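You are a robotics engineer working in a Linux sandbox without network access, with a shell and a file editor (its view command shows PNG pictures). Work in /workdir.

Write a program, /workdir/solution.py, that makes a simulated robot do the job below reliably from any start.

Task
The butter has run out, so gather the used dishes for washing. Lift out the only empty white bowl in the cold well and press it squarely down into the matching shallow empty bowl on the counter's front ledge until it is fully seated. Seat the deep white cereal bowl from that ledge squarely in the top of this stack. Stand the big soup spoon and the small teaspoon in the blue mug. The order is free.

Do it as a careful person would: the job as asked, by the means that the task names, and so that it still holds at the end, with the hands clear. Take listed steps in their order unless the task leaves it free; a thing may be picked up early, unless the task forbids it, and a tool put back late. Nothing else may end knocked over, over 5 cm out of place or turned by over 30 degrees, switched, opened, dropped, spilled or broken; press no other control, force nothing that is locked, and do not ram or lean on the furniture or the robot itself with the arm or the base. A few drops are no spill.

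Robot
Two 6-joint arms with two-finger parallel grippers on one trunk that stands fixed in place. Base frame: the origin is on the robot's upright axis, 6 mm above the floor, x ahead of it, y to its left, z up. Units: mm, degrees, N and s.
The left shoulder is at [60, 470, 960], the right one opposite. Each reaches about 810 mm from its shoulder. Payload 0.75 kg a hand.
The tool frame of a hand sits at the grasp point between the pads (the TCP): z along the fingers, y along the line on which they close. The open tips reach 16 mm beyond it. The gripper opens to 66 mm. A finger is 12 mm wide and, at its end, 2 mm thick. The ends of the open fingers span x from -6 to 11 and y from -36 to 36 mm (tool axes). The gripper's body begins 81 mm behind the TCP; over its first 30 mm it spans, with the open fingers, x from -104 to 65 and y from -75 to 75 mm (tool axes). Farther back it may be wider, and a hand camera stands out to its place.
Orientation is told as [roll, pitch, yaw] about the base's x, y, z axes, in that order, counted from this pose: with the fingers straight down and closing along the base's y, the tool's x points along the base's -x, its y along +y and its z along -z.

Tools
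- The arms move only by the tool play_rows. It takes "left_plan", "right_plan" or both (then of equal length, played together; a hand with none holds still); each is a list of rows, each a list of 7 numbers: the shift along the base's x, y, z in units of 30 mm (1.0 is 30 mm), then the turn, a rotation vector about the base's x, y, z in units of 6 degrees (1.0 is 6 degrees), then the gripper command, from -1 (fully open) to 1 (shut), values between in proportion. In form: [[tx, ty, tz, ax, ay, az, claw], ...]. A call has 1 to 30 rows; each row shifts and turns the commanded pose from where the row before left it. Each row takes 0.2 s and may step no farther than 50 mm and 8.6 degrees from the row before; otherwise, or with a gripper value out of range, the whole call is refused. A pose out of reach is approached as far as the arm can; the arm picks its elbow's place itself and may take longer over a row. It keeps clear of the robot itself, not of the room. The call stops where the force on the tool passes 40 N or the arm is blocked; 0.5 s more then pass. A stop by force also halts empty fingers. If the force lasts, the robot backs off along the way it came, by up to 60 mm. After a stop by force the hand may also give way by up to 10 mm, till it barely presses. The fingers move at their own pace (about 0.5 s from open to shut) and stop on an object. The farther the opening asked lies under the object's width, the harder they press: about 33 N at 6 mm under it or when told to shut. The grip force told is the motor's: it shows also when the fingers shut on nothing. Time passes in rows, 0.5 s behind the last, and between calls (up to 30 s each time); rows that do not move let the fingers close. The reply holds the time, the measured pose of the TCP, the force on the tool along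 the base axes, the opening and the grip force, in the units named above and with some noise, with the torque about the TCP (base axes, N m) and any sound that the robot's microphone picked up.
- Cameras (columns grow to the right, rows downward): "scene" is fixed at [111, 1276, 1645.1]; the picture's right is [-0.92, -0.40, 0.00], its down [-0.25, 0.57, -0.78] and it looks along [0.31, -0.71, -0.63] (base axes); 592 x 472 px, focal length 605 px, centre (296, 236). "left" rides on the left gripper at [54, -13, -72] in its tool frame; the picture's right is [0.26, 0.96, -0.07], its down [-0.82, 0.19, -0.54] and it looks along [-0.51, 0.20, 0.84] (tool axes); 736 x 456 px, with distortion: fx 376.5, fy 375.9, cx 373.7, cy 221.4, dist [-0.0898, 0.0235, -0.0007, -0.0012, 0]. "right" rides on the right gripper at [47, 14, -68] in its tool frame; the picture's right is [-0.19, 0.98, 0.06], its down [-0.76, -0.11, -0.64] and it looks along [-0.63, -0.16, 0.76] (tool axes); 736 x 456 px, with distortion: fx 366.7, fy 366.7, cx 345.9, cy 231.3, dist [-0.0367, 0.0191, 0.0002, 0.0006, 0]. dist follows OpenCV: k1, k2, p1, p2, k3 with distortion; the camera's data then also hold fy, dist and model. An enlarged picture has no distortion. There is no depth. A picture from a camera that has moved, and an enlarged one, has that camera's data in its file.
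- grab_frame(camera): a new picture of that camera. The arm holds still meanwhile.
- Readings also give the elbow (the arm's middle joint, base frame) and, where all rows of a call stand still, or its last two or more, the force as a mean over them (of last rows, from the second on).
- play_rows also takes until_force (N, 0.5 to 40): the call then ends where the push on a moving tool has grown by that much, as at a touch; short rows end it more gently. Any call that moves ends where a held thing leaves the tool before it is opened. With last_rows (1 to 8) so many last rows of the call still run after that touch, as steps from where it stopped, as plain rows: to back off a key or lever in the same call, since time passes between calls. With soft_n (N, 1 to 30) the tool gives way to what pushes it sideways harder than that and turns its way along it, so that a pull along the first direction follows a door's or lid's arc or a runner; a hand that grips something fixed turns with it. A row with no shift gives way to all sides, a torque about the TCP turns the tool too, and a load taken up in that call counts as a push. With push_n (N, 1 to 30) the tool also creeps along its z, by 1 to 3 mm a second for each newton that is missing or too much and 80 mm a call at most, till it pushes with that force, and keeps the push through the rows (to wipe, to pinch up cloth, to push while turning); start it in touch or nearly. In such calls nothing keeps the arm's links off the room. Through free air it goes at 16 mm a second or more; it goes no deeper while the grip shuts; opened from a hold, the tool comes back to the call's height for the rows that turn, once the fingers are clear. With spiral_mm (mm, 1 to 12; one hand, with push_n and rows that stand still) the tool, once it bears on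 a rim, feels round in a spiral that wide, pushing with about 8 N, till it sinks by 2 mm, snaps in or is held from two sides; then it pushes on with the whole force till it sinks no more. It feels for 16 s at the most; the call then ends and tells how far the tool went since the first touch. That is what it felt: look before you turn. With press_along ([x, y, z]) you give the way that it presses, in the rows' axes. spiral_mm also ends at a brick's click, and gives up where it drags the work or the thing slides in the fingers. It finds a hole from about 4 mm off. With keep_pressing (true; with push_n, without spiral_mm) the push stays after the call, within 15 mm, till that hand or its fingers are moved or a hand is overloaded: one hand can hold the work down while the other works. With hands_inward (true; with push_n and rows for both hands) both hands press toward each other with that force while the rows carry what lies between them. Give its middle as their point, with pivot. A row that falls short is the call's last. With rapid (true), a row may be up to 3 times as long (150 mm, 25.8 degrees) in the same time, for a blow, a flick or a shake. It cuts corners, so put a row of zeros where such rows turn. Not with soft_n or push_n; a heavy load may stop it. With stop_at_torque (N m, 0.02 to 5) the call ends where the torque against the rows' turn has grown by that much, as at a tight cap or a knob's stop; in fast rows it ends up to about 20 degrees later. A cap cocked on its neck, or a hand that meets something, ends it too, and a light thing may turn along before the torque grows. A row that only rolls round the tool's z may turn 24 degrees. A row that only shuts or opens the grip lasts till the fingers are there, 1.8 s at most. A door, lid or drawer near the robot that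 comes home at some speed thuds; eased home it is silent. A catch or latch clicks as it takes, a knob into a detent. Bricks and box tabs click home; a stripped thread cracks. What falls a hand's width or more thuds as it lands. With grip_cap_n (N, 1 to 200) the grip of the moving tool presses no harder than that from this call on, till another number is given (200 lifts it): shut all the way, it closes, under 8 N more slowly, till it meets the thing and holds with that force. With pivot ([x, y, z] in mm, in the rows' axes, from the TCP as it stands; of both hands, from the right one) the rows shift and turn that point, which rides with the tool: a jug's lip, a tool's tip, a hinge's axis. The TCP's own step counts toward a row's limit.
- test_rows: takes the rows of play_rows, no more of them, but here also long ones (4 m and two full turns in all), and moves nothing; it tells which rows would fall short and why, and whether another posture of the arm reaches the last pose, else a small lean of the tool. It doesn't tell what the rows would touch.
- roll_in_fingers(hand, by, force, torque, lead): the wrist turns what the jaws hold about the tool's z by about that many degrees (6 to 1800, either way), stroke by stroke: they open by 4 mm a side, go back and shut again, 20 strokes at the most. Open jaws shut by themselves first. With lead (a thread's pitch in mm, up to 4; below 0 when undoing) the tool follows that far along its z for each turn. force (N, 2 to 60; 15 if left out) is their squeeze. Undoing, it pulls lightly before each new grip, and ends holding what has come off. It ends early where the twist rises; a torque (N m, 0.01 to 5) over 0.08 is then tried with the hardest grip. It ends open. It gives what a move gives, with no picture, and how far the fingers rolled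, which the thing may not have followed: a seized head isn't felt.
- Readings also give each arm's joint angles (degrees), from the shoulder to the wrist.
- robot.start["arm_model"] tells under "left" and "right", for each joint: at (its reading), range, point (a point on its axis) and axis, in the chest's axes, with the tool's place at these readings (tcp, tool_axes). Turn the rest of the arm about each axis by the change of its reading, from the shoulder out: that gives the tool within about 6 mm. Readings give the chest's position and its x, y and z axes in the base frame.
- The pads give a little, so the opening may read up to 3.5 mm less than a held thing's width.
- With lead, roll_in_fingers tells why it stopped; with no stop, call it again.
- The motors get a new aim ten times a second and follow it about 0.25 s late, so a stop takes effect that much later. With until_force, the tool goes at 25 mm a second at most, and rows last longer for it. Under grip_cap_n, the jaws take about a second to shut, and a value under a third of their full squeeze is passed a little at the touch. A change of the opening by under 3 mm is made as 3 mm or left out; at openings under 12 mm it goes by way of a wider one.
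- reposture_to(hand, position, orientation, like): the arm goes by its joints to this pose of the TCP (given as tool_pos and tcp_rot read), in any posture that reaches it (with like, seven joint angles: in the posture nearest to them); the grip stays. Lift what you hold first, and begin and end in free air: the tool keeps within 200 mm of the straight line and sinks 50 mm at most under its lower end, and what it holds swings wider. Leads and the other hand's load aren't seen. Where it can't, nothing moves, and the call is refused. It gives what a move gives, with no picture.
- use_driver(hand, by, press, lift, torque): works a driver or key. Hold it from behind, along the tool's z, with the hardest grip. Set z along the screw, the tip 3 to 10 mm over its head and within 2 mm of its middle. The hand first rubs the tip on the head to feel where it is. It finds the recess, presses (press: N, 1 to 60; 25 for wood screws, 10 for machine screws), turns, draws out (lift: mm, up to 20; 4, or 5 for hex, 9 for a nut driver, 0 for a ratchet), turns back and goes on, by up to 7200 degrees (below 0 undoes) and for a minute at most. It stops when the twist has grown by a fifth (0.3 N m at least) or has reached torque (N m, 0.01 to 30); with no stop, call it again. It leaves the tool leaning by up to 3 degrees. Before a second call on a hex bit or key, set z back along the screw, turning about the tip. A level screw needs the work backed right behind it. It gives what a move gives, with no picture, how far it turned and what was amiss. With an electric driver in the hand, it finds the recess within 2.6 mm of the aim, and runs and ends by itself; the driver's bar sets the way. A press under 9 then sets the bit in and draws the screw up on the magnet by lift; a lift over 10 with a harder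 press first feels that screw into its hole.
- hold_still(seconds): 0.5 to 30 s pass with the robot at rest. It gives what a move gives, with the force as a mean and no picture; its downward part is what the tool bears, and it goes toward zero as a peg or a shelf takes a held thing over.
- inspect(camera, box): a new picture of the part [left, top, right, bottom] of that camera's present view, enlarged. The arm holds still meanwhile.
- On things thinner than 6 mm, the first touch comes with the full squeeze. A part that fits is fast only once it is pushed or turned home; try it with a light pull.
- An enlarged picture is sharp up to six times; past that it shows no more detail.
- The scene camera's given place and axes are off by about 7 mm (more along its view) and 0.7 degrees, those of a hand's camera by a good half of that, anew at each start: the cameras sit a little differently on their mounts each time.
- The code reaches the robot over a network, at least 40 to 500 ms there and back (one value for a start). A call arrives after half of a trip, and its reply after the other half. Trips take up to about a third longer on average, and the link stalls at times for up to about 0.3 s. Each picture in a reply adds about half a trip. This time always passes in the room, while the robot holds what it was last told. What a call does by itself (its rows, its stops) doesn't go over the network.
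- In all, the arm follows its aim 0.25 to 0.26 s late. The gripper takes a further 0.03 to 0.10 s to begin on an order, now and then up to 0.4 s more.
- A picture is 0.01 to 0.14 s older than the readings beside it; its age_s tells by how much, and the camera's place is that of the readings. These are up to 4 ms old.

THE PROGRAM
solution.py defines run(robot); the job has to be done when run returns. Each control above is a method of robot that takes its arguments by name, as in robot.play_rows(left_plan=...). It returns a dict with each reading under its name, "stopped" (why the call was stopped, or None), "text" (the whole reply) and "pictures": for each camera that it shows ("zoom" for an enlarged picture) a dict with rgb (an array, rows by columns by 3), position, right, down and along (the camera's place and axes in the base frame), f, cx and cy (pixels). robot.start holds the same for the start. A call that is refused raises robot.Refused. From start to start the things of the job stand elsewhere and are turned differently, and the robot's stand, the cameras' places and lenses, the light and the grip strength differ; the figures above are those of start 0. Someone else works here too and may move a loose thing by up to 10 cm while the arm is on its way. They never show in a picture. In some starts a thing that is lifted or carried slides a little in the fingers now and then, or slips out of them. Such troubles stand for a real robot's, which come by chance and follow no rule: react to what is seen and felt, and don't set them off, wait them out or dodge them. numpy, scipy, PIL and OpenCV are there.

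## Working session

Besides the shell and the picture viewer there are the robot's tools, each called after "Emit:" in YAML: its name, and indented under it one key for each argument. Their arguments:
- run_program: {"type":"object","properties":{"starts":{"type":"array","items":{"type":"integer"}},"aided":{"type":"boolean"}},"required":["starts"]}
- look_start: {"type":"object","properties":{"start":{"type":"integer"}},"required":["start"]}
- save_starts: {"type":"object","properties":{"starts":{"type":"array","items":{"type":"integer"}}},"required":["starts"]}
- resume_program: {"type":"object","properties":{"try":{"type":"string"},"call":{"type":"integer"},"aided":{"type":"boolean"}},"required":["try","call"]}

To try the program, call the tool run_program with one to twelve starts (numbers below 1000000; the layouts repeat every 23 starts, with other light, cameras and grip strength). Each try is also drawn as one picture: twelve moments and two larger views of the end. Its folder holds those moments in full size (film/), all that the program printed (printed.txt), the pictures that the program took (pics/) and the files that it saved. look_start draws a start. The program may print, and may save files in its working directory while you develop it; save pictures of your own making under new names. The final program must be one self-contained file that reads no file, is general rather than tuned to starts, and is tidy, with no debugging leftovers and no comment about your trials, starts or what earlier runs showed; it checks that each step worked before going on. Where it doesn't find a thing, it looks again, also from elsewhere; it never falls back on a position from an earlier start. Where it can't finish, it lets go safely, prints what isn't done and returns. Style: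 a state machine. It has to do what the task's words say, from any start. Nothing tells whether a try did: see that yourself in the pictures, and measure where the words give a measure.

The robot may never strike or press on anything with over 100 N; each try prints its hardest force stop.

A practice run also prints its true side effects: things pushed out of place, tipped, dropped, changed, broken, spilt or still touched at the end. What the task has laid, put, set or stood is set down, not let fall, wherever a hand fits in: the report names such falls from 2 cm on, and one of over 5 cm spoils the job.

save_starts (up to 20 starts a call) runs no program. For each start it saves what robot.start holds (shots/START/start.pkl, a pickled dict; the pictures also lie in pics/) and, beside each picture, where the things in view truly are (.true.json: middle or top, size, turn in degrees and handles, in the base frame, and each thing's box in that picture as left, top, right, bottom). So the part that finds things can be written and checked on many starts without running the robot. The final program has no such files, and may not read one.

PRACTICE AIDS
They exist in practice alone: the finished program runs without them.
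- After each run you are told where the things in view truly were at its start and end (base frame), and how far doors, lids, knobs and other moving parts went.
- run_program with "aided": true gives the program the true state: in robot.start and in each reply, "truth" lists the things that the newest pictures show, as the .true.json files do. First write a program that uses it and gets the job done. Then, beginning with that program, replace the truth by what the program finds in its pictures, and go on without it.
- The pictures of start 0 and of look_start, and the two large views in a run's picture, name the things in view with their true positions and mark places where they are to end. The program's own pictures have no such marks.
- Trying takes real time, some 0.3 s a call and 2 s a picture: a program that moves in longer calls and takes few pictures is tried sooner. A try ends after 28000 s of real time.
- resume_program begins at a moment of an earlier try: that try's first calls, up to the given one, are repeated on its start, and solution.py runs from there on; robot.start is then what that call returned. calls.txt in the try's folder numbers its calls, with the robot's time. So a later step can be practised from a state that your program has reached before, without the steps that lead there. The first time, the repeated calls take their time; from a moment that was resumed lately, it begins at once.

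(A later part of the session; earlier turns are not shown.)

View /workdir/view/a.png

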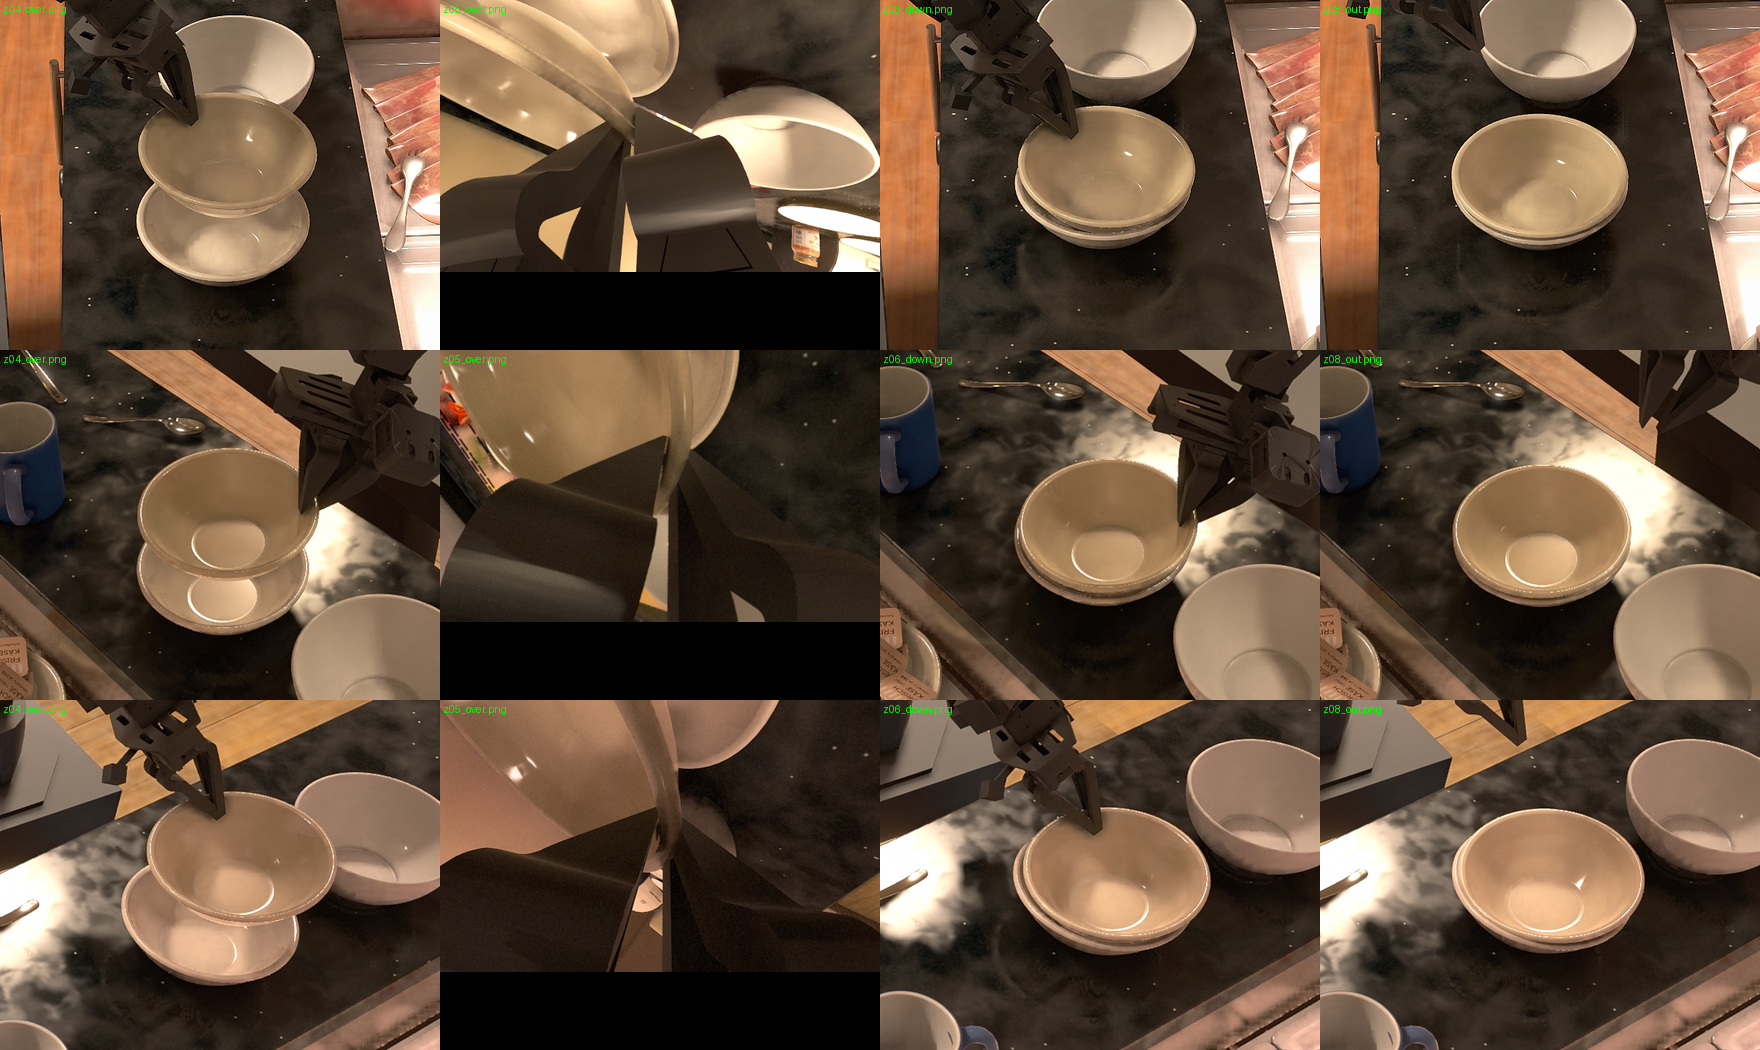

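```bash
cd /workdir && cat build.sh && wc -l src/*.py && cat src/a_geometry.py src/b_pictures.py src/c_vessels.py
```

```text
#!/bin/bash
cd /workdir; if [ "$1" = final ]; then cat src/[a-y]_*.py > solution.py; else cat src/[a-z]_*.py > solution.py; fi; python -m pyflakes solution.py 2>/dev/null || python -m py_compile solution.py; wc -l solution.py
  137 src/a_geometry.py
  125 src/b_pictures.py
  152 src/c_vessels.py
   90 src/d_spoons.py
  150 src/e_world.py
  188 src/f_arm.py
  165 src/g_room.py
   69 src/h_plans.py
  115 src/z_dev.py
 1191 total
"""Gather the used dishes: stack the two bowls in the shallow one, stand both spoons in the mug.

Units are millimetres, degrees and newtons, in the robot's base frame.
"""
import copy
import itertools
from collections import namedtuple

import cv2
import numpy as np
from scipy.interpolate import PchipInterpolator
from scipy.ndimage import gaussian_filter1d
from scipy.spatial.transform import Rotation

# ------------------------------------------------------------------ geometry

UP = np.array([0.0, 0.0, 1.0])
FINGERS_DOWN = np.diag([-1.0, 1.0, -1.0])
SIDES = ("left", "right")


def norm(v):
    return np.linalg.norm(v, axis=-1)


def unit(v):
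    v = np.asarray(v, float)
    return v / np.maximum(norm(v), 1e-9)[..., None]


def level(v):
    """The horizontal part of a vector."""
    return np.asarray(v, float) * [1, 1, 0]


def heading(degrees):
    a = np.radians(degrees)
    return np.stack([np.cos(a), np.sin(a), np.zeros_like(a)], -1)


def bearing(v):
    return np.degrees(np.arctan2(v[1], v[0]))


def angle_between(a, b):
    return np.degrees(np.arccos(np.clip(unit(a) @ unit(b), -1, 1)))


def turn(vector):
    """Rotation matrix of a rotation vector in degrees."""
    return cv2.Rodrigues(np.radians(np.asarray(vector, float)))[0]


def turn_vector(matrix):
    return np.degrees(Rotation.from_matrix(matrix).as_rotvec())


class Pose(namedtuple("Pose", "p R")):
    """A place and three axes (the columns of R)."""

    def apply(self, points):
        return self.p + np.asarray(points, float) @ self.R.T

    def local(self, points):
        return (np.asarray(points, float) - self.p) @ self.R

    def times(self, other):
        return Pose(self.apply(other.p), self.R @ other.R)

    def inverse(self):
        return Pose(-self.p @ self.R, self.R.T)

    def shifted(self, by):
        return Pose(self.p + by, self.R)

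    def towards(self, other, share):
        return Pose(self.p + share * (other.p - self.p),
                    turn(share * turn_vector(other.R @ self.R.T)) @ self.R)


class Kinematics:
    """One arm. Joints are counted so that both arms turn the same way."""

    FLANGE = np.array([[0.0, 0, 1], [0, 1, 0], [-1, 0, 0]])
    MOVING = [0, 1, 3, 4, 5, 6]

    def __init__(self, start, side):
        model = start["arm_model"][side]
        shoulder, elbow, wrist = np.array(model["point"])[[1, 3, 5]]
        self.shoulder = shoulder + start["chest position"]
        self.upper, self.fore = norm(elbow - shoulder), norm(wrist - elbow)
        self.hand = norm(model["tcp"] - wrist)
        mirror = np.sign(model["axis"][0][2])
        self.signs = np.array([mirror, 1, 1, mirror, 1, mirror])
        self.limits = np.array(model["range"])[self.MOVING]
        ahead = np.cross(model["axis"][1], UP)
        lean = np.degrees(np.arctan2((elbow - shoulder) @ ahead, (elbow - shoulder) @ UP))
        self.crank = lean - model["at"][1]

    def joints(self, reading):
        return np.array(reading)[self.MOVING] * self.signs

    def chain(self, q):
        """Tool pose, elbow and wrist at the joint angles q."""
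        waist = turn([0, 0, q[0]])
        elbow = self.shoulder + (waist @ turn([0, q[1] + self.crank, 0]))[:, 2] * self.upper
        R = waist @ turn([0, q[1] + q[2] - 90, 0])
        wrist = elbow + R[:, 0] * self.fore
        R = R @ turn([q[3], 0, 0]) @ turn([0, q[4], 0]) @ turn([q[5], 0, 0]) @ self.FLANGE
        return Pose(wrist + R[:, 2] * self.hand, R), elbow, wrist

    def forward(self, q):
        return self.chain(q)[0]

    def inverse(self, pose):
        """Joint angles, elbow up and wrist bent down; the arm is stretched if it can't reach."""
        wrist = pose.p - pose.R[:, 2] * self.hand - self.shoulder
        span = norm(wrist)

        def corner(near, far):
            cosine = (near ** 2 + span ** 2 - far ** 2) / (2 * near * span)
            return np.degrees(np.arccos(np.clip(cosine, -1, 1)))

        waist, rise = bearing(wrist), 90 - angle_between(wrist, UP)
        shoulder = 90 - rise - corner(self.upper, self.fore) - self.crank
        dip = corner(self.fore, self.upper) - rise
        M = (turn([0, 0, waist]) @ turn([0, dip, 0])).T @ pose.R @ self.FLANGE.T
        hand = np.degrees([np.arctan2(M[1, 0], -M[2, 0]), np.arccos(np.clip(M[0, 0], -1, 1)),
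                           np.arctan2(M[0, 1], M[0, 2])])
        return np.array([waist, shoulder, 90 + dip - shoulder, *hand])

    def slack(self, q):
        """Degrees left to the nearest joint stop, the stretched elbow or the straight wrist."""
        return min((q - self.limits[:, 0]).min(), (self.limits[:, 1] - q).min(),
                   q[2] - self.crank - 10, q[4] - 8)


# ------------------------------------------------------------------ pictures

# A finger's cross-sections in the tool frame: z, x from and to, y from and to (beyond half the gap).
FINGER = np.array([[16, -4, 9, 0, 3], [-45, -23, 27, 6, 28], [-80, -19, 21, 9, 30]], float)


def finger_sections(gap, count):
    """Corners of `count` cross-sections of each finger, shaped (finger, section, corner, xyz)."""
    zs = np.linspace(FINGER[0, 0], FINGER[-1, 0], count)
    cuts = np.column_stack([np.interp(-zs, -FINGER[:, 0], column) for column in FINGER.T])
    finger = cuts[:, [[1, 3, 0], [1, 4, 0], [2, 3, 0], [2, 4, 0]]] + [0, gap / 2, 0]
    return np.array([finger, finger * [1, -1, 1]])


def blur(image, sigma):
    return cv2.GaussianBlur(image, (0, 0), sigma)


class Picture:
    """An image with its camera. `told` is the camera's pose as read, `pose` the best estimate."""

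    def __init__(self, data, camera, tool=None, joints=None, gap=None):
        self.camera, self.tool, self.joints = camera, tool, joints
        self.rgb = np.asarray(data["rgb"], np.float32)
        self.tone = np.sqrt(self.rgb + 4)
        u, _, vt = np.linalg.svd(np.column_stack([data["right"], data["down"], data["along"]]))
        self.pose = self.told = Pose(np.array(data["position"], float), u @ vt)
        self.focal = np.array([data["f"], data.get("fy", data["f"])], float)
        self.middle = np.array([data["cx"], data["cy"]]) - 0.5
        self.dist = np.array(data.get("dist", np.zeros(5)), float)
        self.size = np.array(self.rgb.shape[1::-1])
        self.free = np.ones(self.rgb.shape[:2], np.float32)
        if tool is not None:
            for finger in tool.apply(finger_sections(gap, 16)):
                for piece in zip(finger, finger[1:]):
                    self.hide(np.vstack(piece))
            self.free = cv2.erode(self.free, cv2.getStructuringElement(cv2.MORPH_ELLIPSE, (33, 33)))

    def hide(self, points):
        """Marks what lies behind the hull of these points as not seen."""
        pixels = np.clip(self.project(points), -4000, 4000).astype(np.int32)
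        cv2.fillConvexPoly(self.free, cv2.convexHull(pixels), 0)

    def without(self, hulls):
        """A copy in which these hulls hide what lies behind them."""
        other = copy.copy(self)
        other.free = self.free.copy()
        for points in hulls:
            ahead = points[self.pose.local(points)[:, 2] > 0.4 * norm(points - self.pose.p)]
            if len(ahead) > 2:
                other.hide(ahead)
        return other

    def project(self, points):
        local = self.pose.local(points)
        depth = np.maximum(local[..., 2], 1e-2)
        x, y = local[..., 0] / depth, local[..., 1] / depth
        k1, k2, p1, p2, k3 = self.dist
        r2 = np.minimum(x * x + y * y, 3)
        gain = 1 + r2 * (k1 + r2 * (k2 + r2 * k3)) + np.where(r2 < 3, 2 * (p1 * y + p2 * x), 0)
        return np.stack([x * gain + p2 * r2, y * gain + p1 * r2], -1) * self.focal + self.middle

    def sample(self, image, points):
        """Values of one of this picture's images at points in the room."""
        pixels = np.clip(self.project(points), -9, 9999).astype(np.float32)
        grid = pixels.reshape(-1, pixels.shape[-2], 2)
        values = cv2.remap(image, grid, None, cv2.INTER_LINEAR)
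        return values.reshape(pixels.shape[:-1] + image.shape[2:])

    def sees(self, points):
        return self.sample(self.free, points) > 0.99

    def pixel_size(self, point):
        return max(self.pose.local(point)[2], 1) / self.focal[0]

    def onto(self, points, z):
        """Where the lines of sight through these points meet the height z."""
        rays = points - self.pose.p
        return self.pose.p + rays * ((z - self.pose.p[2]) / rays[..., 2:])


def plane_grid(centre, half, step):
    """A level square of points; rows run along x and columns along y."""
    ticks = np.arange(-(half // step), half // step + 1) * step
    x, y = np.meshgrid(ticks, ticks, indexing="ij")
    return centre + np.stack([x, y, np.zeros_like(x)], -1)


def edge_field(picture, grid, floor):
    """Edge directions over a plane grid, as doubled-angle vectors no longer than one."""
    tone = blur(picture.sample(picture.tone, grid), 0.7)
    gx, gy = np.gradient(tone, axis=(0, 1))
    xx, yy, xy = (gx * gx).mean(2), (gy * gy).mean(2), (gx * gy).mean(2)
    seen = cv2.erode(picture.sees(grid).astype(np.float32), np.ones((5, 5)))
    energy = (xx + yy) * seen
    weight = seen / (energy + 0.5 * blur(energy, 4) + floor ** 2)
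    return np.dstack([(xx - yy) * weight, 2 * xy * weight])


def doubled(normals):
    n = unit(normals[..., :2])
    return np.stack([n[..., 0] ** 2 - n[..., 1] ** 2, 2 * n[..., 0] * n[..., 1]], -1)


def match_outline(field, cells, normals):
    """How well an outline (in cells from its middle) fits the edge field at every cell."""
    cells = np.rint(cells[:, :2]).astype(int)
    half = np.abs(cells).max(0)
    kernel = np.zeros((*(2 * half + 1), 2), np.float32)
    np.add.at(kernel, tuple((cells + half).T), doubled(normals) / len(cells))
    return sum(cv2.filter2D(field[..., k], -1, kernel[..., k], borderType=cv2.BORDER_CONSTANT)
               for k in (0, 1))


def peaks(score, spacing, count):
    """Cells of the highest local maxima."""
    tops = np.argwhere((score >= cv2.dilate(score, np.ones((spacing, spacing)))) & (score > 0))
    return [tuple(cell) for cell in tops[np.argsort(-score[tuple(tops.T)])[:count]]]


def blueness(rgb):
    red, green, blue = np.moveaxis(rgb, -1, 0)
    return np.minimum(blue - red, 2 * (blue - green)) / (blue + red + 16) * (green > 0.9 * red)


# ------------------------------------------------------------------ bowls and mug in pictures

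AROUND = heading(np.arange(0, 360, 3.0))


class Vessel:
    """The shape of something round. Its place is the middle of its rim."""

    def __init__(self, radius, height, lip, wall=(), slant=0.0):
        self.radius, self.height, self.slant = radius, height, slant
        bend = np.radians(np.linspace(-60, 170, 24))
        rings = [np.column_stack([radius - lip + lip * np.cos(bend), lip * np.sin(bend) - lip])]
        if wall:
            levels = np.linspace(-height, -2 * lip, len(wall) + 1)
            z = np.linspace(levels[0], levels[-1], 25)
            rings.append(np.column_stack([PchipInterpolator(levels, [*wall, radius - 0.6 * lip])(z), z]))
        self.profile = np.vstack(rings)
        self.wall = np.array([*(wall or [radius]), radius])

    def hull(self, pose):
        """Points all over its outside."""
        levels = np.linspace(-self.height, 0, len(self.wall))
        return pose.apply(np.vstack([AROUND[::5] * r + UP * z for r, z in zip(self.wall, levels)]))

    def outline(self, pose, eye):
        """Points of the outline as seen from `eye`, and their outward normals."""
        eye = pose.local(eye)
        r, z = self.profile.T
        slope = np.arctan2(r - (AROUND @ eye)[:, None], eye[2] - z)
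        ring, slope = slope.argmax(1), slope.max(1)[:, None]
        points = AROUND * r[ring, None] + UP * z[ring, None]
        return pose.apply(points), (AROUND * np.cos(slope) + UP * np.sin(slope)) @ pose.R.T


SHALLOW = Vessel(75.8, 49.5, 2.8, (31, 48.2, 58.5, 66.3), 26)
DEEP = Vessel(75.0, 68.5, 1.0, (34, 49.9, 63.8, 71.5), 12)
MUG = Vessel(39.0, 95.0, 0.5)

# A vessel as one picture shows it. `support` is the share of the seen outline that has an edge on it,
# `seen` the share in view; the misfit of a small change d (shift, tilt) is `gain @ d - rest`.
Fit = namedtuple("Fit", "pose support seen gain rest")


def edge_offsets(picture, points, normals, reach, pixel):
    """For each outline point: how far out the clearest edge lies, its strength, and if it is seen."""
    step = max(pixel / 2, reach / 24)
    offsets = np.arange(-int(reach / step) - 2, int(reach / step) + 3) * step
    lines = points[:, None] + normals[:, None] * offsets[:, None]
    along = unit(np.roll(points, 1, 0) - np.roll(points, -1, 0))[:, None]
    tone = np.mean([picture.sample(picture.tone, lines + along * s) for s in (-1.2, 0, 1.2)], 0)
    strength = norm(gaussian_filter1d(tone, 1.3, axis=1, order=1, mode="nearest"))
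    crest = (strength[:, 1:-1] >= strength[:, :-2]) & (strength[:, 1:-1] > strength[:, 2:])
    best = 1 + (crest * (strength * np.exp(-0.7 * (offsets / reach) ** 2))[:, 1:-1]).argmax(1)
    before, at, after = (strength[np.arange(len(points)), best + k] for k in (-1, 0, 1))
    between = np.clip(0.5 * (before - after) / np.minimum(before - 2 * at + after, -1e-6), -1, 1)
    return offsets[best] + between * step, at * pixel / step, picture.sees(lines).all(1)


def fit_vessel(picture, shape, rim, reach=7.0, tilt=2.0, rise=40.0):
    """Snaps a shape to the edges round `rim`; `tilt` and `rise` say how far off these may be."""
    pixel = picture.pixel_size(rim)
    prior = np.diag(np.array([60, 60, rise, tilt, tilt]) ** -2.0)
    state = np.zeros(5)
    noise = max(0.5 * pixel, 0.3)
    for share in (1, 0.7, 0.5, 0.3, 0.2, 0.2):
        width = max(reach * share, 2.2 * pixel, 1.5)
        pose = Pose(rim + state[:3], turn([*state[3:], 0]))
        points, normals = shape.outline(pose, picture.pose.p)
        offsets, strength, seen = edge_offsets(picture, points, normals, width, pixel)
        usable = seen & (strength > 0.08)
        if usable.sum() < 20:
            return None
        slopes = np.column_stack([normals, np.radians(np.cross(points - pose.p, normals)[:, :2])])
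        change = np.zeros(5)
        for scale in np.geomspace(width / 2, max(noise, width / 8), 6):
            weight = usable / (1 + ((offsets - slopes @ change) / scale) ** 2) ** 2 / (3 * noise) ** 2
            change = np.linalg.solve(slopes.T * weight @ slopes + prior,
                                     slopes.T * weight @ offsets - prior @ state)
        state += change
    misfit = offsets - slopes @ change
    basis, gain = np.linalg.qr(slopes * np.sqrt(weight)[:, None])
    support = (usable & (np.abs(misfit) < 1.5 * noise)).sum() / seen.sum()
    return Fit(Pose(rim + state[:3], turn([*state[3:], 0])), support, seen.mean(),
               gain, basis.T @ (misfit * np.sqrt(weight)))


def ring_candidates(picture, shape, centre, half, rise, count):
    """Likely rim middles within `half` of centre and `rise` of its height, with scores, best first."""
    step = max(shape.radius / 45, 0.8 * picture.pixel_size(centre))
    grid = plane_grid(centre, half + 1.2 * shape.radius, step)
    field = blur(edge_field(picture, grid, 0.08), 1.0)
    drop = picture.pose.p[2] - centre[2]
    if drop < 2 * rise + 20:
        return []
    rises = np.linspace(-rise, rise, 2 * int(rise / drop * shape.radius / step + 0.5) + 1)
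    rises -= rises.mean()
    scores = np.array([match_outline(field, AROUND * shape.radius * drop / (drop - r) / step, AROUND)
                       for r in rises])
    best = scores.max(0) * (np.abs(grid - centre).max(2) <= half)
    return [(best[cell], picture.onto(grid[cell], centre[2] + rises[scores[:, cell[0], cell[1]].argmax()]))
            for cell in peaks(best, int(0.5 * shape.radius / step), count)]


def rings(centre, radii):
    return centre + np.asarray(radii, float)[:, None, None] * AROUND


def seen_colours(picture, points):
    return picture.sample(picture.rgb, points)[picture.sees(points)]


def roughness(picture, shape, rim):
    """How patchy a bowl's inside is: small for an empty one."""
    points = rings(rim, np.linspace(0.1, 0.85, 12) * shape.radius)
    shade, seen = np.log(picture.sample(picture.rgb, points) + 8), picture.sees(points)
    pairs = seen & np.roll(seen, 4, 1)
    return np.abs(shade - np.roll(shade, 4, 1))[pairs].mean() if pairs.any() else 1.0


def bowls_in(picture, shapes, centre, half):
    """Bowls with rims at about the height of centre, as (score, fit, empty), best first."""
    found = []
    for score, rim in ring_candidates(picture, shapes[0], centre, half, 30, 8):
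        fits = [fit_vessel(picture, shape, rim) for shape in shapes if score > 0.25]
        fit = max(filter(None, fits), key=lambda f: f.support, default=None)
        if fit and fit.seen > 0.55 and abs(fit.pose.p[2] - centre[2]) < 60:
            empty = roughness(picture, shapes[0], fit.pose.p) < 0.11
            found.append((score / fit.seen * (1 + fit.support) / 2, fit, empty))
    return sorted(found, key=lambda entry: -entry[0])


def wall_blueness(picture, rim):
    facing = heading(bearing(picture.pose.p - rim) + np.arange(-60, 61, 10.0)) * MUG.radius
    colours = seen_colours(picture, rim + facing - UP * np.arange(20, 85, 10)[:, None, None])
    return np.median(blueness(colours)) if len(colours) else 0.0


def mug_in(picture, centre, half):
    """The fit of the mug-sized ring with the bluest wall under it, or None."""
    grid = plane_grid(centre - UP * MUG.height / 2, half, 6.0)
    blue = blur(np.maximum(blueness(picture.sample(blur(picture.rgb, 1.5), grid)), 0), 3)
    best, best_score = None, 0.03
    for cell in peaks(blue, 21, 4):
        for score, rim in ring_candidates(picture, MUG, grid[cell] + UP * MUG.height / 2, 70, 25, 2):
            fit = fit_vessel(picture, MUG, rim, 5.0)
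            if fit and fit.seen > 0.55 and fit.support > 0.55:
                score *= fit.support * (wall_blueness(picture, fit.pose.p) + 0.05)
                if score > best_score:
                    best, best_score = fit, score
    return best
```

```bash
cd /workdir && cat src/d_spoons.py src/e_world.py src/f_arm.py
```

```text
# ------------------------------------------------------------------ spoons in pictures

class SpoonShape:
    """A spoon lying on the counter: x runs from its handle's end to its tip, z up from the counter."""

    def __init__(self, length, head, widths, heights, head_heights):
        self.length, self.head = length, head
        end, neck = -length / 2, length / 2 - 2 * head[0]
        shares = np.array([0, 0.15, 0.35, 0.6, 0.85, 1])
        self.width = PchipInterpolator(end + shares * (neck - end), widths)
        self.height = PchipInterpolator(end + shares * (neck - end), heights)
        x = np.linspace(end + widths[0] / 2, neck - 4, 36)
        edge = np.column_stack([x, self.width(x) / 2, self.height(x)])
        oval = heading(np.linspace(155, -155, 48)) * [*head, 0]
        oval[:, 2] = np.interp(oval[:, 0], [-head[0], head[0]], head_heights)
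        butt = heading(np.linspace(-110, -250, 8)) * widths[0] / 2 + edge[0] * [1, 0, 1]
        self.outline = np.vstack([edge, oval + [neck + head[0], 0, 0], edge[::-1] * [1, -1, 1], butt])
        self.normals = unit(np.cross(UP, np.roll(self.outline, -1, 0) - np.roll(self.outline, 1, 0)))
        self.parts = np.split(np.arange(120), [36, 84])
        self.tip = np.array([length / 2, 0, head_heights[1]])

    def handle_point(self, from_end):
        x = from_end - self.length / 2
        return np.array([x, 0, self.height(x)])


SOUP_SPOON = SpoonShape(177, (24, 23), (11, 11.7, 10, 7, 5.3, 7), (1.5, 1.6, 5, 11, 16, 13.5), (13, 13.7))
TEASPOON = SpoonShape(140, (23.5, 14), (9, 9, 8, 6, 4, 4), (1.5, 1.2, 3.5, 8.5, 12.8, 12), (9.5, 11))

SpoonFit = namedtuple("SpoonFit", "pose quality seen")


def spoon_candidates(picture, shape, centre, half, allowed, count):
    """Likely poses of a spoon lying at the height of centre, where `allowed` says it can be."""
    step, lift = 1.5, UP * 8
    grid = plane_grid(centre + lift, half + shape.length / 2, step)
    usable = allowed(grid) & picture.sees(grid) & (np.abs(grid - centre).max(2) <= half)
    if not usable.any():
        return []
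    margin = int(shape.length / 2 / step)
    window = tuple(slice(max(k.min() - margin, 0), k.max() + margin) for k in np.nonzero(usable))
    grid, usable = grid[window], usable[window]
    field = blur(edge_field(picture, grid, 0.08), 0.8)
    sight = picture.pose.p - grid[usable].mean(0)
    best, best_yaw = np.zeros(usable.shape, np.float32), np.zeros(usable.shape)
    for yaw in np.arange(0, 360, 3.0):
        R = turn([0, 0, yaw])
        points = shape.outline @ R.T - lift
        cells = (points - sight * points[:, 2:] / sight[2]) / step
        scores = [match_outline(field, cells[part], shape.normals[part] @ R.T) for part in shape.parts]
        score = (np.mean(scores, 0) + np.min(scores, 0)) / 2 * usable
        best_yaw[score > best] = yaw
        best = np.maximum(best, score)
    return [Pose(grid[cell] - lift, turn([0, 0, best_yaw[cell]])) for cell in peaks(best, 15, count)]


def fit_spoon(picture, shape, pose):
    """Slides and turns a spoon in its own plane onto the edges, and rates how well it fits."""
    pixel = picture.pixel_size(pose.p)
    for reach in (4, 3, 2, 1.5, 1.5):
        reach = max(reach, 1.5 * pixel)
        offsets, strength, seen = edge_offsets(picture, pose.apply(shape.outline),
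                                               shape.normals @ pose.R.T, reach, pixel)
        slopes = np.column_stack([shape.normals[:, :2],
                                  np.radians(np.cross(shape.outline, shape.normals)[:, 2])])
        change = np.zeros(3)
        for scale in np.geomspace(reach, reach / 3, 4):
            weight = (seen & (strength > 0.05)) / (1 + ((offsets - slopes @ change) / scale) ** 2) ** 2
            change = np.linalg.solve(slopes.T * weight @ slopes + np.eye(3), slopes.T * weight @ offsets)
        pose = pose.times(Pose(np.array([*change[:2], 0]), turn([0, 0, change[2]])))
    points, normals = pose.apply(shape.outline), shape.normals @ pose.R.T
    along, tone, span = np.cross(normals, pose.R[:, 2]), blur(picture.tone, 0.7), max(pixel, 0.8)

    def energy(direction, at=0):
        middle = points + at * normals
        return ((picture.sample(tone, middle + direction * span)
                 - picture.sample(tone, middle - direction * span)) ** 2).mean(1)

    across, lengthwise = energy(normals), energy(along)
    edge = (across - lengthwise) / (across + lengthwise + energy(normals, 3 * span + 1.5) + 0.03)
    parts = [edge[part][seen[part]].sum() / max(seen[part].sum(), 0.6 * len(part)) for part in shape.parts]
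    return SpoonFit(pose, (np.mean(parts) + min(parts)) / 2, seen.mean())


def spoons_in(picture, shape, centre, half, allowed):
    fits = [fit_spoon(picture, shape, pose)
            for pose in spoon_candidates(picture, shape, centre, half, allowed, 5)]
    return sorted(fits, key=lambda fit: -fit.quality)


# ------------------------------------------------------------------ what is known of the room

COUNTER_GUESS = 900.0
WELL_GUESS = -135.0

Sighting = namedtuple("Sighting", "camera told joints pose place size fit whiten")


class Survey:
    """Places of the vessels and the errors of arms and cameras, fitted together to all sightings."""

    def __init__(self, kinematics):
        self.kinematics = kinematics
        self.value, self.prior, self.sightings = {}, {}, []
        self.add("counter", [COUNTER_GUESS], 25)
        self.add("scene", np.zeros(6), [7, 7, 12, 0.7, 0.7, 0.7])
        for side in SIDES:
            self.add(side, np.zeros(6), [2.5, 2.5, 3.5, 0.35, 0.35, 0.35])
            self.add((side, "joints"), np.zeros(6), 2.5)
            self.add((side, "shoulder"), np.zeros(3), 3)

    def add(self, key, guess, spread):
        self.value[key] = np.array(guess, float)
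        self.prior[key] = (self.value[key].copy(), np.broadcast_to(spread, len(guess)).astype(float))

    @property
    def counter(self):
        return self.value["counter"][0]

    def correction(self, side, joints):
        """What takes a pose as read at these joint angles to where it truly is."""
        arm = self.kinematics[side]
        true = arm.forward(joints + self.value[side, "joints"]).shifted(self.value[side, "shoulder"])
        return true.times(arm.forward(joints).inverse())

    def camera_pose(self, shot):
        error = self.value[shot.camera]
        pose = shot.told.times(Pose(error[:3], turn(error[3:])))
        return pose if shot.camera == "scene" else self.correction(shot.camera, shot.joints).times(pose)

    def note(self, picture, fit, place, size):
        depth_doubt = (fit.pose.p - picture.pose.p) * picture.pixel_size(fit.pose.p) / 150
        wobble = np.column_stack([fit.gain * [0.7, 0.7, 0.7, 1, 1], fit.gain[:, :3] @ depth_doubt])
        whiten = np.linalg.inv(np.linalg.cholesky(np.eye(5) + wobble @ wobble.T))
        self.sightings.append(Sighting(picture.camera, picture.told, picture.joints, picture.pose,
                                       place, size, fit, whiten))
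        return self.sightings[-1]

    def difference(self, sighting):
        """Shift and tilt from a vessel as sighted to where it is held to be."""
        camera, then, fit = self.camera_pose(sighting), sighting.pose, sighting.fit
        rim = self.value[sighting.place] + UP * self.counter
        shift = then.apply(camera.local(rim) / (1 + self.value[sighting.size] / 100)) - fit.pose.p
        lean = np.degrees(then.R @ camera.R[2] - fit.pose.R[:, 2])
        return np.array([*shift, -lean[1], lean[0]])

    def misfit(self, sighting):
        return sighting.whiten @ (sighting.fit.gain @ self.difference(sighting) - sighting.fit.rest)

    def solve(self, rounds=3):
        ends = np.cumsum([len(v) for v in self.value.values()])
        slots = {key: np.arange(end - len(v), end) for (key, v), end in zip(self.value.items(), ends)}
        guess, spread = (np.concatenate(part) for part in zip(*self.prior.values()))
        for tolerance in np.geomspace(12, 4, rounds):
            normal = np.diag(spread ** -2)
            pull = normal @ (np.concatenate(list(self.value.values())) - guess)
            for sighting in self.sightings:
                keys = [key for key in ("counter", sighting.place, sighting.size, sighting.camera,
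                                        (sighting.camera, "joints"), (sighting.camera, "shoulder"))
                        if key in self.value]
                misfit, slopes = self.misfit(sighting), []
                for key in keys:
                    for k in range(len(self.value[key])):
                        self.value[key][k] += 1e-3
                        slopes.append((self.misfit(sighting) - misfit) * 1e3)
                        self.value[key][k] -= 1e-3
                slopes, at = np.array(slopes), np.concatenate([slots[key] for key in keys])
                weight = 1 / (1 + misfit @ misfit / tolerance ** 2)
                normal[np.ix_(at, at)] += weight * slopes @ slopes.T
                pull[at] += weight * slopes @ misfit
            change = np.linalg.solve(normal, pull)
            for key, at in slots.items():
                self.value[key] -= change[at]


class Dish:
    """A bowl or the mug. Each time it comes to stand somewhere, its place is estimated anew."""

    def __init__(self, survey, name, shape, foot=0.0):
        self.survey, self.name, self.shape = survey, name, shape
        self.place, self.known = (name, 0), False
        survey.add(name, [0], 1.0)
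        survey.add(self.place, UP * (foot + shape.height), 1.0)

    def put(self, rim, height, spread):
        """Starts anew from a rim seen there, and `height` above the counter give or take `spread`."""
        self.place, self.known = (self.name, self.place[1] + 1), True
        self.survey.add(self.place, level(rim) + UP * height, [100, 100, spread])

    @property
    def height(self):
        return self.survey.value[self.place][2]

    @property
    def rim(self):
        return self.survey.value[self.place] + UP * self.survey.counter

    @property
    def hull(self):
        return self.shape.hull(Pose(self.rim, np.eye(3)))

    def note(self, picture, fit):
        return self.survey.note(picture, fit, self.place, self.name)


class Drum(namedtuple("Drum", "top radius")):
    """An upright cylinder from `top` downward."""

    def distance(self, points):
        out, above = norm(level(points - self.top)) - self.radius, points[..., 2] - self.top[2]
        return np.where((out > 0) & (above > 0), np.hypot(out, above), np.maximum(out, above))


class Rod(namedtuple("Rod", "start end radius")):
    def distance(self, points):
        span = self.end - self.start
        share = np.clip((points - self.start) @ span / (span @ span), 0, 1)
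        return norm(points - self.start - share[..., None] * span) - self.radius


class Counter(namedtuple("Counter", "edge inward")):
    """The top with its well: a point on the well's near edge, and the way across that edge."""

    LEDGE_DEPTH = 290
    WELL_SIDE = 300

    @property
    def along(self):
        return np.cross(UP, self.inward)

    def beyond_edge(self, points):
        return (points - self.edge) @ self.inward

    def distance(self, points):
        inside = np.minimum(self.beyond_edge(points),
                            self.WELL_SIDE - np.abs((points - self.edge) @ self.along))
        above = points[..., 2] - self.edge[2]
        return np.where(inside > 0, np.hypot(inside, np.maximum(above, 0)), np.maximum(above, inside))


# ------------------------------------------------------------------ one arm

FULL_GAP = 66.0
TIP = 16.0


class Setback(Exception):
    """A step did not work out; the state machine looks again."""


def balls(xs, ys, zs, radius):
    return [[*point, radius] for point in itertools.product(xs, ys, zs)]


# Balls (x, y, z, radius) that fill the gripper without its fingers: rail, plate, motor and bracket.
GRIPPER = np.array(balls([-6, 6], np.linspace(-65, 65, 9), [-87], 13) + balls([-25, 25], [-15, 15], [-95], 9)
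                   + balls([-28, -3], [0], [-114], 21) + balls([-58], [0], [-122], 16)
                   + balls([-97], [-10, 10], [-112], 17) + balls([-78], [-10, 10], [-120], 16))
# The same for the link behind it, which does not roll with the tool.
WRIST = np.array(balls([0], [-14, 14], [-150, -175, -200], 20) + balls([-24], [0], [-150], 21))


class Arm:
    """Moves one arm between true poses. `obstacles(side)` gives what is in its way, by name."""

    def __init__(self, robot, side, survey, obstacles):
        self.robot, self.side, self.survey, self.obstacles = robot, side, survey, obstacles
        self.kinematics = survey.kinematics[side]
        self.opening = FULL_GAP
        self.lead = np.zeros(6)  # which way each motor is pulling against its friction, from -1 to 1
        self.load = np.zeros((0, 4))
        self.read(robot.start)
        self.lens = Picture(robot.start["pictures"][side], side, self.told, self.told_joints, FULL_GAP)
        self.mount = self.told.inverse().times(self.lens.told)
        self.gripper = np.vstack([GRIPPER, [*self.mount.apply([0, 0, -9]), 13]])

    def read(self, reply):
        turned = Rotation.from_euler("xyz", reply[f"{self.side}_tcp_rot"], degrees=True).as_matrix()
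        self.told = Pose(np.array(reply[f"{self.side}_tool_pos"], float), turned @ FINGERS_DOWN)
        self.told_joints = self.kinematics.joints(reply[f"{self.side}_joint angles"])
        self.force = np.array(reply[f"{self.side}_force"], float)
        self.gap = reply[f"{self.side}_finger_gap"]

    @property
    def pose(self):
        return self.survey.correction(self.side, self.told_joints).times(self.told)

    def joints_at(self, pose):
        """The joint readings at which the tool truly has this pose."""
        errors = self.survey.value
        return self.kinematics.inverse(pose.shifted(-errors[self.side, "shoulder"])) - errors[self.side, "joints"]

    def pose_at(self, joints):
        return self.survey.correction(self.side, joints).times(self.kinematics.forward(joints))

    def slack(self, *poses):
        return min(self.kinematics.slack(self.joints_at(pose)) for pose in poses)

    def bearing_to(self, point):
        return bearing(point - self.kinematics.shoulder)

    def distance_to(self, point):
        return norm(level(point - self.kinematics.shoulder))

    def links(self, pose):
        """Balls that fill the wrist and the forearm."""
        _, elbow, wrist = self.kinematics.chain(self.kinematics.inverse(pose))
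        hinge = unit(np.cross(wrist - elbow, pose.R[:, 2]))
        frame = Pose(pose.p, np.column_stack([np.cross(hinge, pose.R[:, 2]), hinge, pose.R[:, 2]]))
        return np.column_stack([np.vstack([frame.apply(WRIST[:, :3]), np.linspace(elbow, wrist, 13)[:-1]]),
                                np.concatenate([WRIST[:, 3], np.full(12, 27)])])

    def clearance(self, poses, obstacles, gap=None, touching=()):
        """Least distance to the obstacles, for each pose. Fingers and load may meet those in `touching`."""
        fingers = finger_sections(self.gap if gap is None else gap, 7).reshape(-1, 3)
        held = np.vstack([np.pad(fingers, ((0, 0), (0, 1))), self.load])
        hand = np.vstack([held, self.gripper])
        parts = np.array([np.vstack([np.column_stack([pose.apply(hand[:, :3]), hand[:, 3]]), self.links(pose)])
                          for pose in poses])
        least = np.full(len(poses), np.inf)
        for name, thing in obstacles.items():
            gaps = thing.distance(parts[..., :3]) - parts[..., 3]
            least = np.minimum(least, gaps[:, len(held) if name in touching else 0:].min(1))
        return least

    def aim(self, joints):
        """The pose to command so that the soft joints come to rest at these readings."""
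        reach = self.distance_to(self.kinematics.chain(joints)[2]) / 600
        sag = np.array([0, 2.0 * reach - 0.3, 0.3, 0, 0, 0])
        friction = np.array([0.12, 0.4 + 0.6 * reach, 0.3, 0.2, 0.2, 0.2])
        return self.kinematics.forward(joints + self.lead * friction - sag)

    def play(self, poses, rest=0, **options):
        """Plays rows through these poses, then `rest` still rows. Returns why it stopped, or None."""
        claw = 1 - 2 * self.opening / FULL_GAP
        rows, joints = [], self.kinematics.inverse(self.told)
        before = self.aim(joints)
        for wanted in map(self.joints_at, poses):
            self.lead = np.clip(self.lead + (wanted - joints) / 0.3, -1, 1)
            pose = self.aim(wanted)
            shift, spin = pose.p - before.p, turn_vector(pose.R @ before.R.T)
            count = int(max(norm(shift) / 45, norm(spin) / 8)) + 1
            rows += [[*(shift / count / 30), *(spin / count / 6), claw]] * count
            joints, before = wanted, pose
        rows = np.array(rows + [[0, 0, 0, 0, 0, 0, claw]] * rest, float).tolist()
        for first in range(0, len(rows), 30):
            reply = self.robot.play_rows(**{f"{self.side}_plan": rows[first:first + 30]}, **options)
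            self.read(reply)
            if reply["stopped"]:
                self.lead = np.array([0, 1, 1, 0, 0, 0])
                return reply["stopped"]
        return None

    def grip(self, opening, **options):
        self.opening = opening
        self.play([], rest=3, **options)

    def line(self, goal, step=15.0, **options):
        start = self.pose
        count = int(max(norm(goal.p - start.p), 4 * norm(turn_vector(goal.R @ start.R.T))) / step) + 1
        return self.play([start.towards(goal, (k + 1) / count) for k in range(count)], **options)

    def settle(self, goal, within=1.5, step=15.0):
        """Goes straight to a pose and corrects for the soft joints until it is there."""
        for _ in range(6):
            self.line(goal, step)
            if norm(goal.p - self.pose.p) < within and norm(turn_vector(goal.R @ self.pose.R.T)) < within:
                return
        if norm(goal.p - self.pose.p) > within + 8:
            raise Setback(f"the {self.side} hand is held up")

    def route(self, goal, margin):
        """Poses on the lowest way to goal that keeps `margin` from things, or None."""
        start, obstacles = self.pose, self.obstacles(self.side)
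        first, last = self.joints_at(start), self.joints_at(goal)
        count = int(max(np.abs(last - first).max() / 6, norm(goal.p - start.p) / 22)) + 2
        shares = np.linspace(0, 1, count)
        swing = [self.pose_at(first + share * (last - first)) for share in shares]
        straight = [Pose(start.p + share * (goal.p - start.p), pose.R) for share, pose in zip(shares, swing)]
        at_ends = self.clearance([start, goal], obstacles)
        for lift, way in itertools.product((0, 20, 45, 75, 110, 160, 220), (straight, swing)):
            ramp = np.arange(0, lift, 20)
            poses = ([self.raised(start, by) for by in ramp] + [self.raised(pose, lift) for pose in way]
                     + [self.raised(goal, by) for by in ramp[::-1]])
            joints = np.array([self.joints_at(pose) for pose in poses])
            steps = np.arange(len(poses))
            wanted = np.minimum(margin, np.minimum(at_ends[0] + 3 * steps, at_ends[1] + 3 * steps[::-1]) - 4)
            if (self.slack(*poses) > min(self.slack(start, goal), 3) - 2
                    and np.abs(np.diff(joints, axis=0)).max() < 25
                    and (self.clearance(poses, obstacles) >= wanted).all()):
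                return poses[1:]
        return None

    def raised(self, pose, by):
        """A pose that much higher, with the fingers tipped outward if the arm needs that to get there."""
        across, wanted = heading(self.bearing_to(pose.p) - 90), min(self.slack(pose), 3)
        for tip in range(0, 50, 2):
            higher = Pose(pose.p + UP * by, turn(across * tip) @ pose.R)
            if self.slack(higher) >= wanted - 1e-6:
                break
        return higher

    def view_of(self, target, distance, yaw=0.0, outward=10.0, leftward=0.0, margin=45.0):
        """The safe pose nearest to the one asked for that has target in the clear part of the picture."""
        obstacles, facing = self.obstacles(self.side), turn([0, 0, self.bearing_to(target)])
        above_fingers = self.mount.R @ [0, -0.21, 1]
        aim = turn([0, np.degrees(np.arctan2(-above_fingers[0], above_fingers[2])), 0]) @ FINGERS_DOWN
        changes = np.array(list(itertools.product((0, -35, 35, 70, 120), (0, -25, 25, -50, 50, -90, 90),
                                                  range(-30, 51, 10), (0, -15, 15))))
        for change in changes[np.argsort(norm(changes / [40, 25, 10, 15]))]:
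            far, spin, out, left = change + [distance, yaw, outward, leftward]
            sight = facing @ turn([left, -out, 0])
            R = sight @ turn([0, 0, spin]) @ aim
            pose = Pose(target + sight[:, 2] * far - R @ self.mount.p, R)
            if self.slack(pose) > 7 and self.clearance([pose], obstacles)[0] > margin:
                return pose
        raise Setback(f"the {self.side} camera can't be brought over there")

    def travel(self, goal, margin=30.0):
        for _ in range(3):
            poses = self.route(goal, margin) or self.route(goal, margin / 2)
            if not poses:
                raise Setback(f"no clear way for the {self.side} arm")
            if not self.play(poses, rest=1):
                return
        raise Setback(f"the {self.side} arm is stopped on its way")
```

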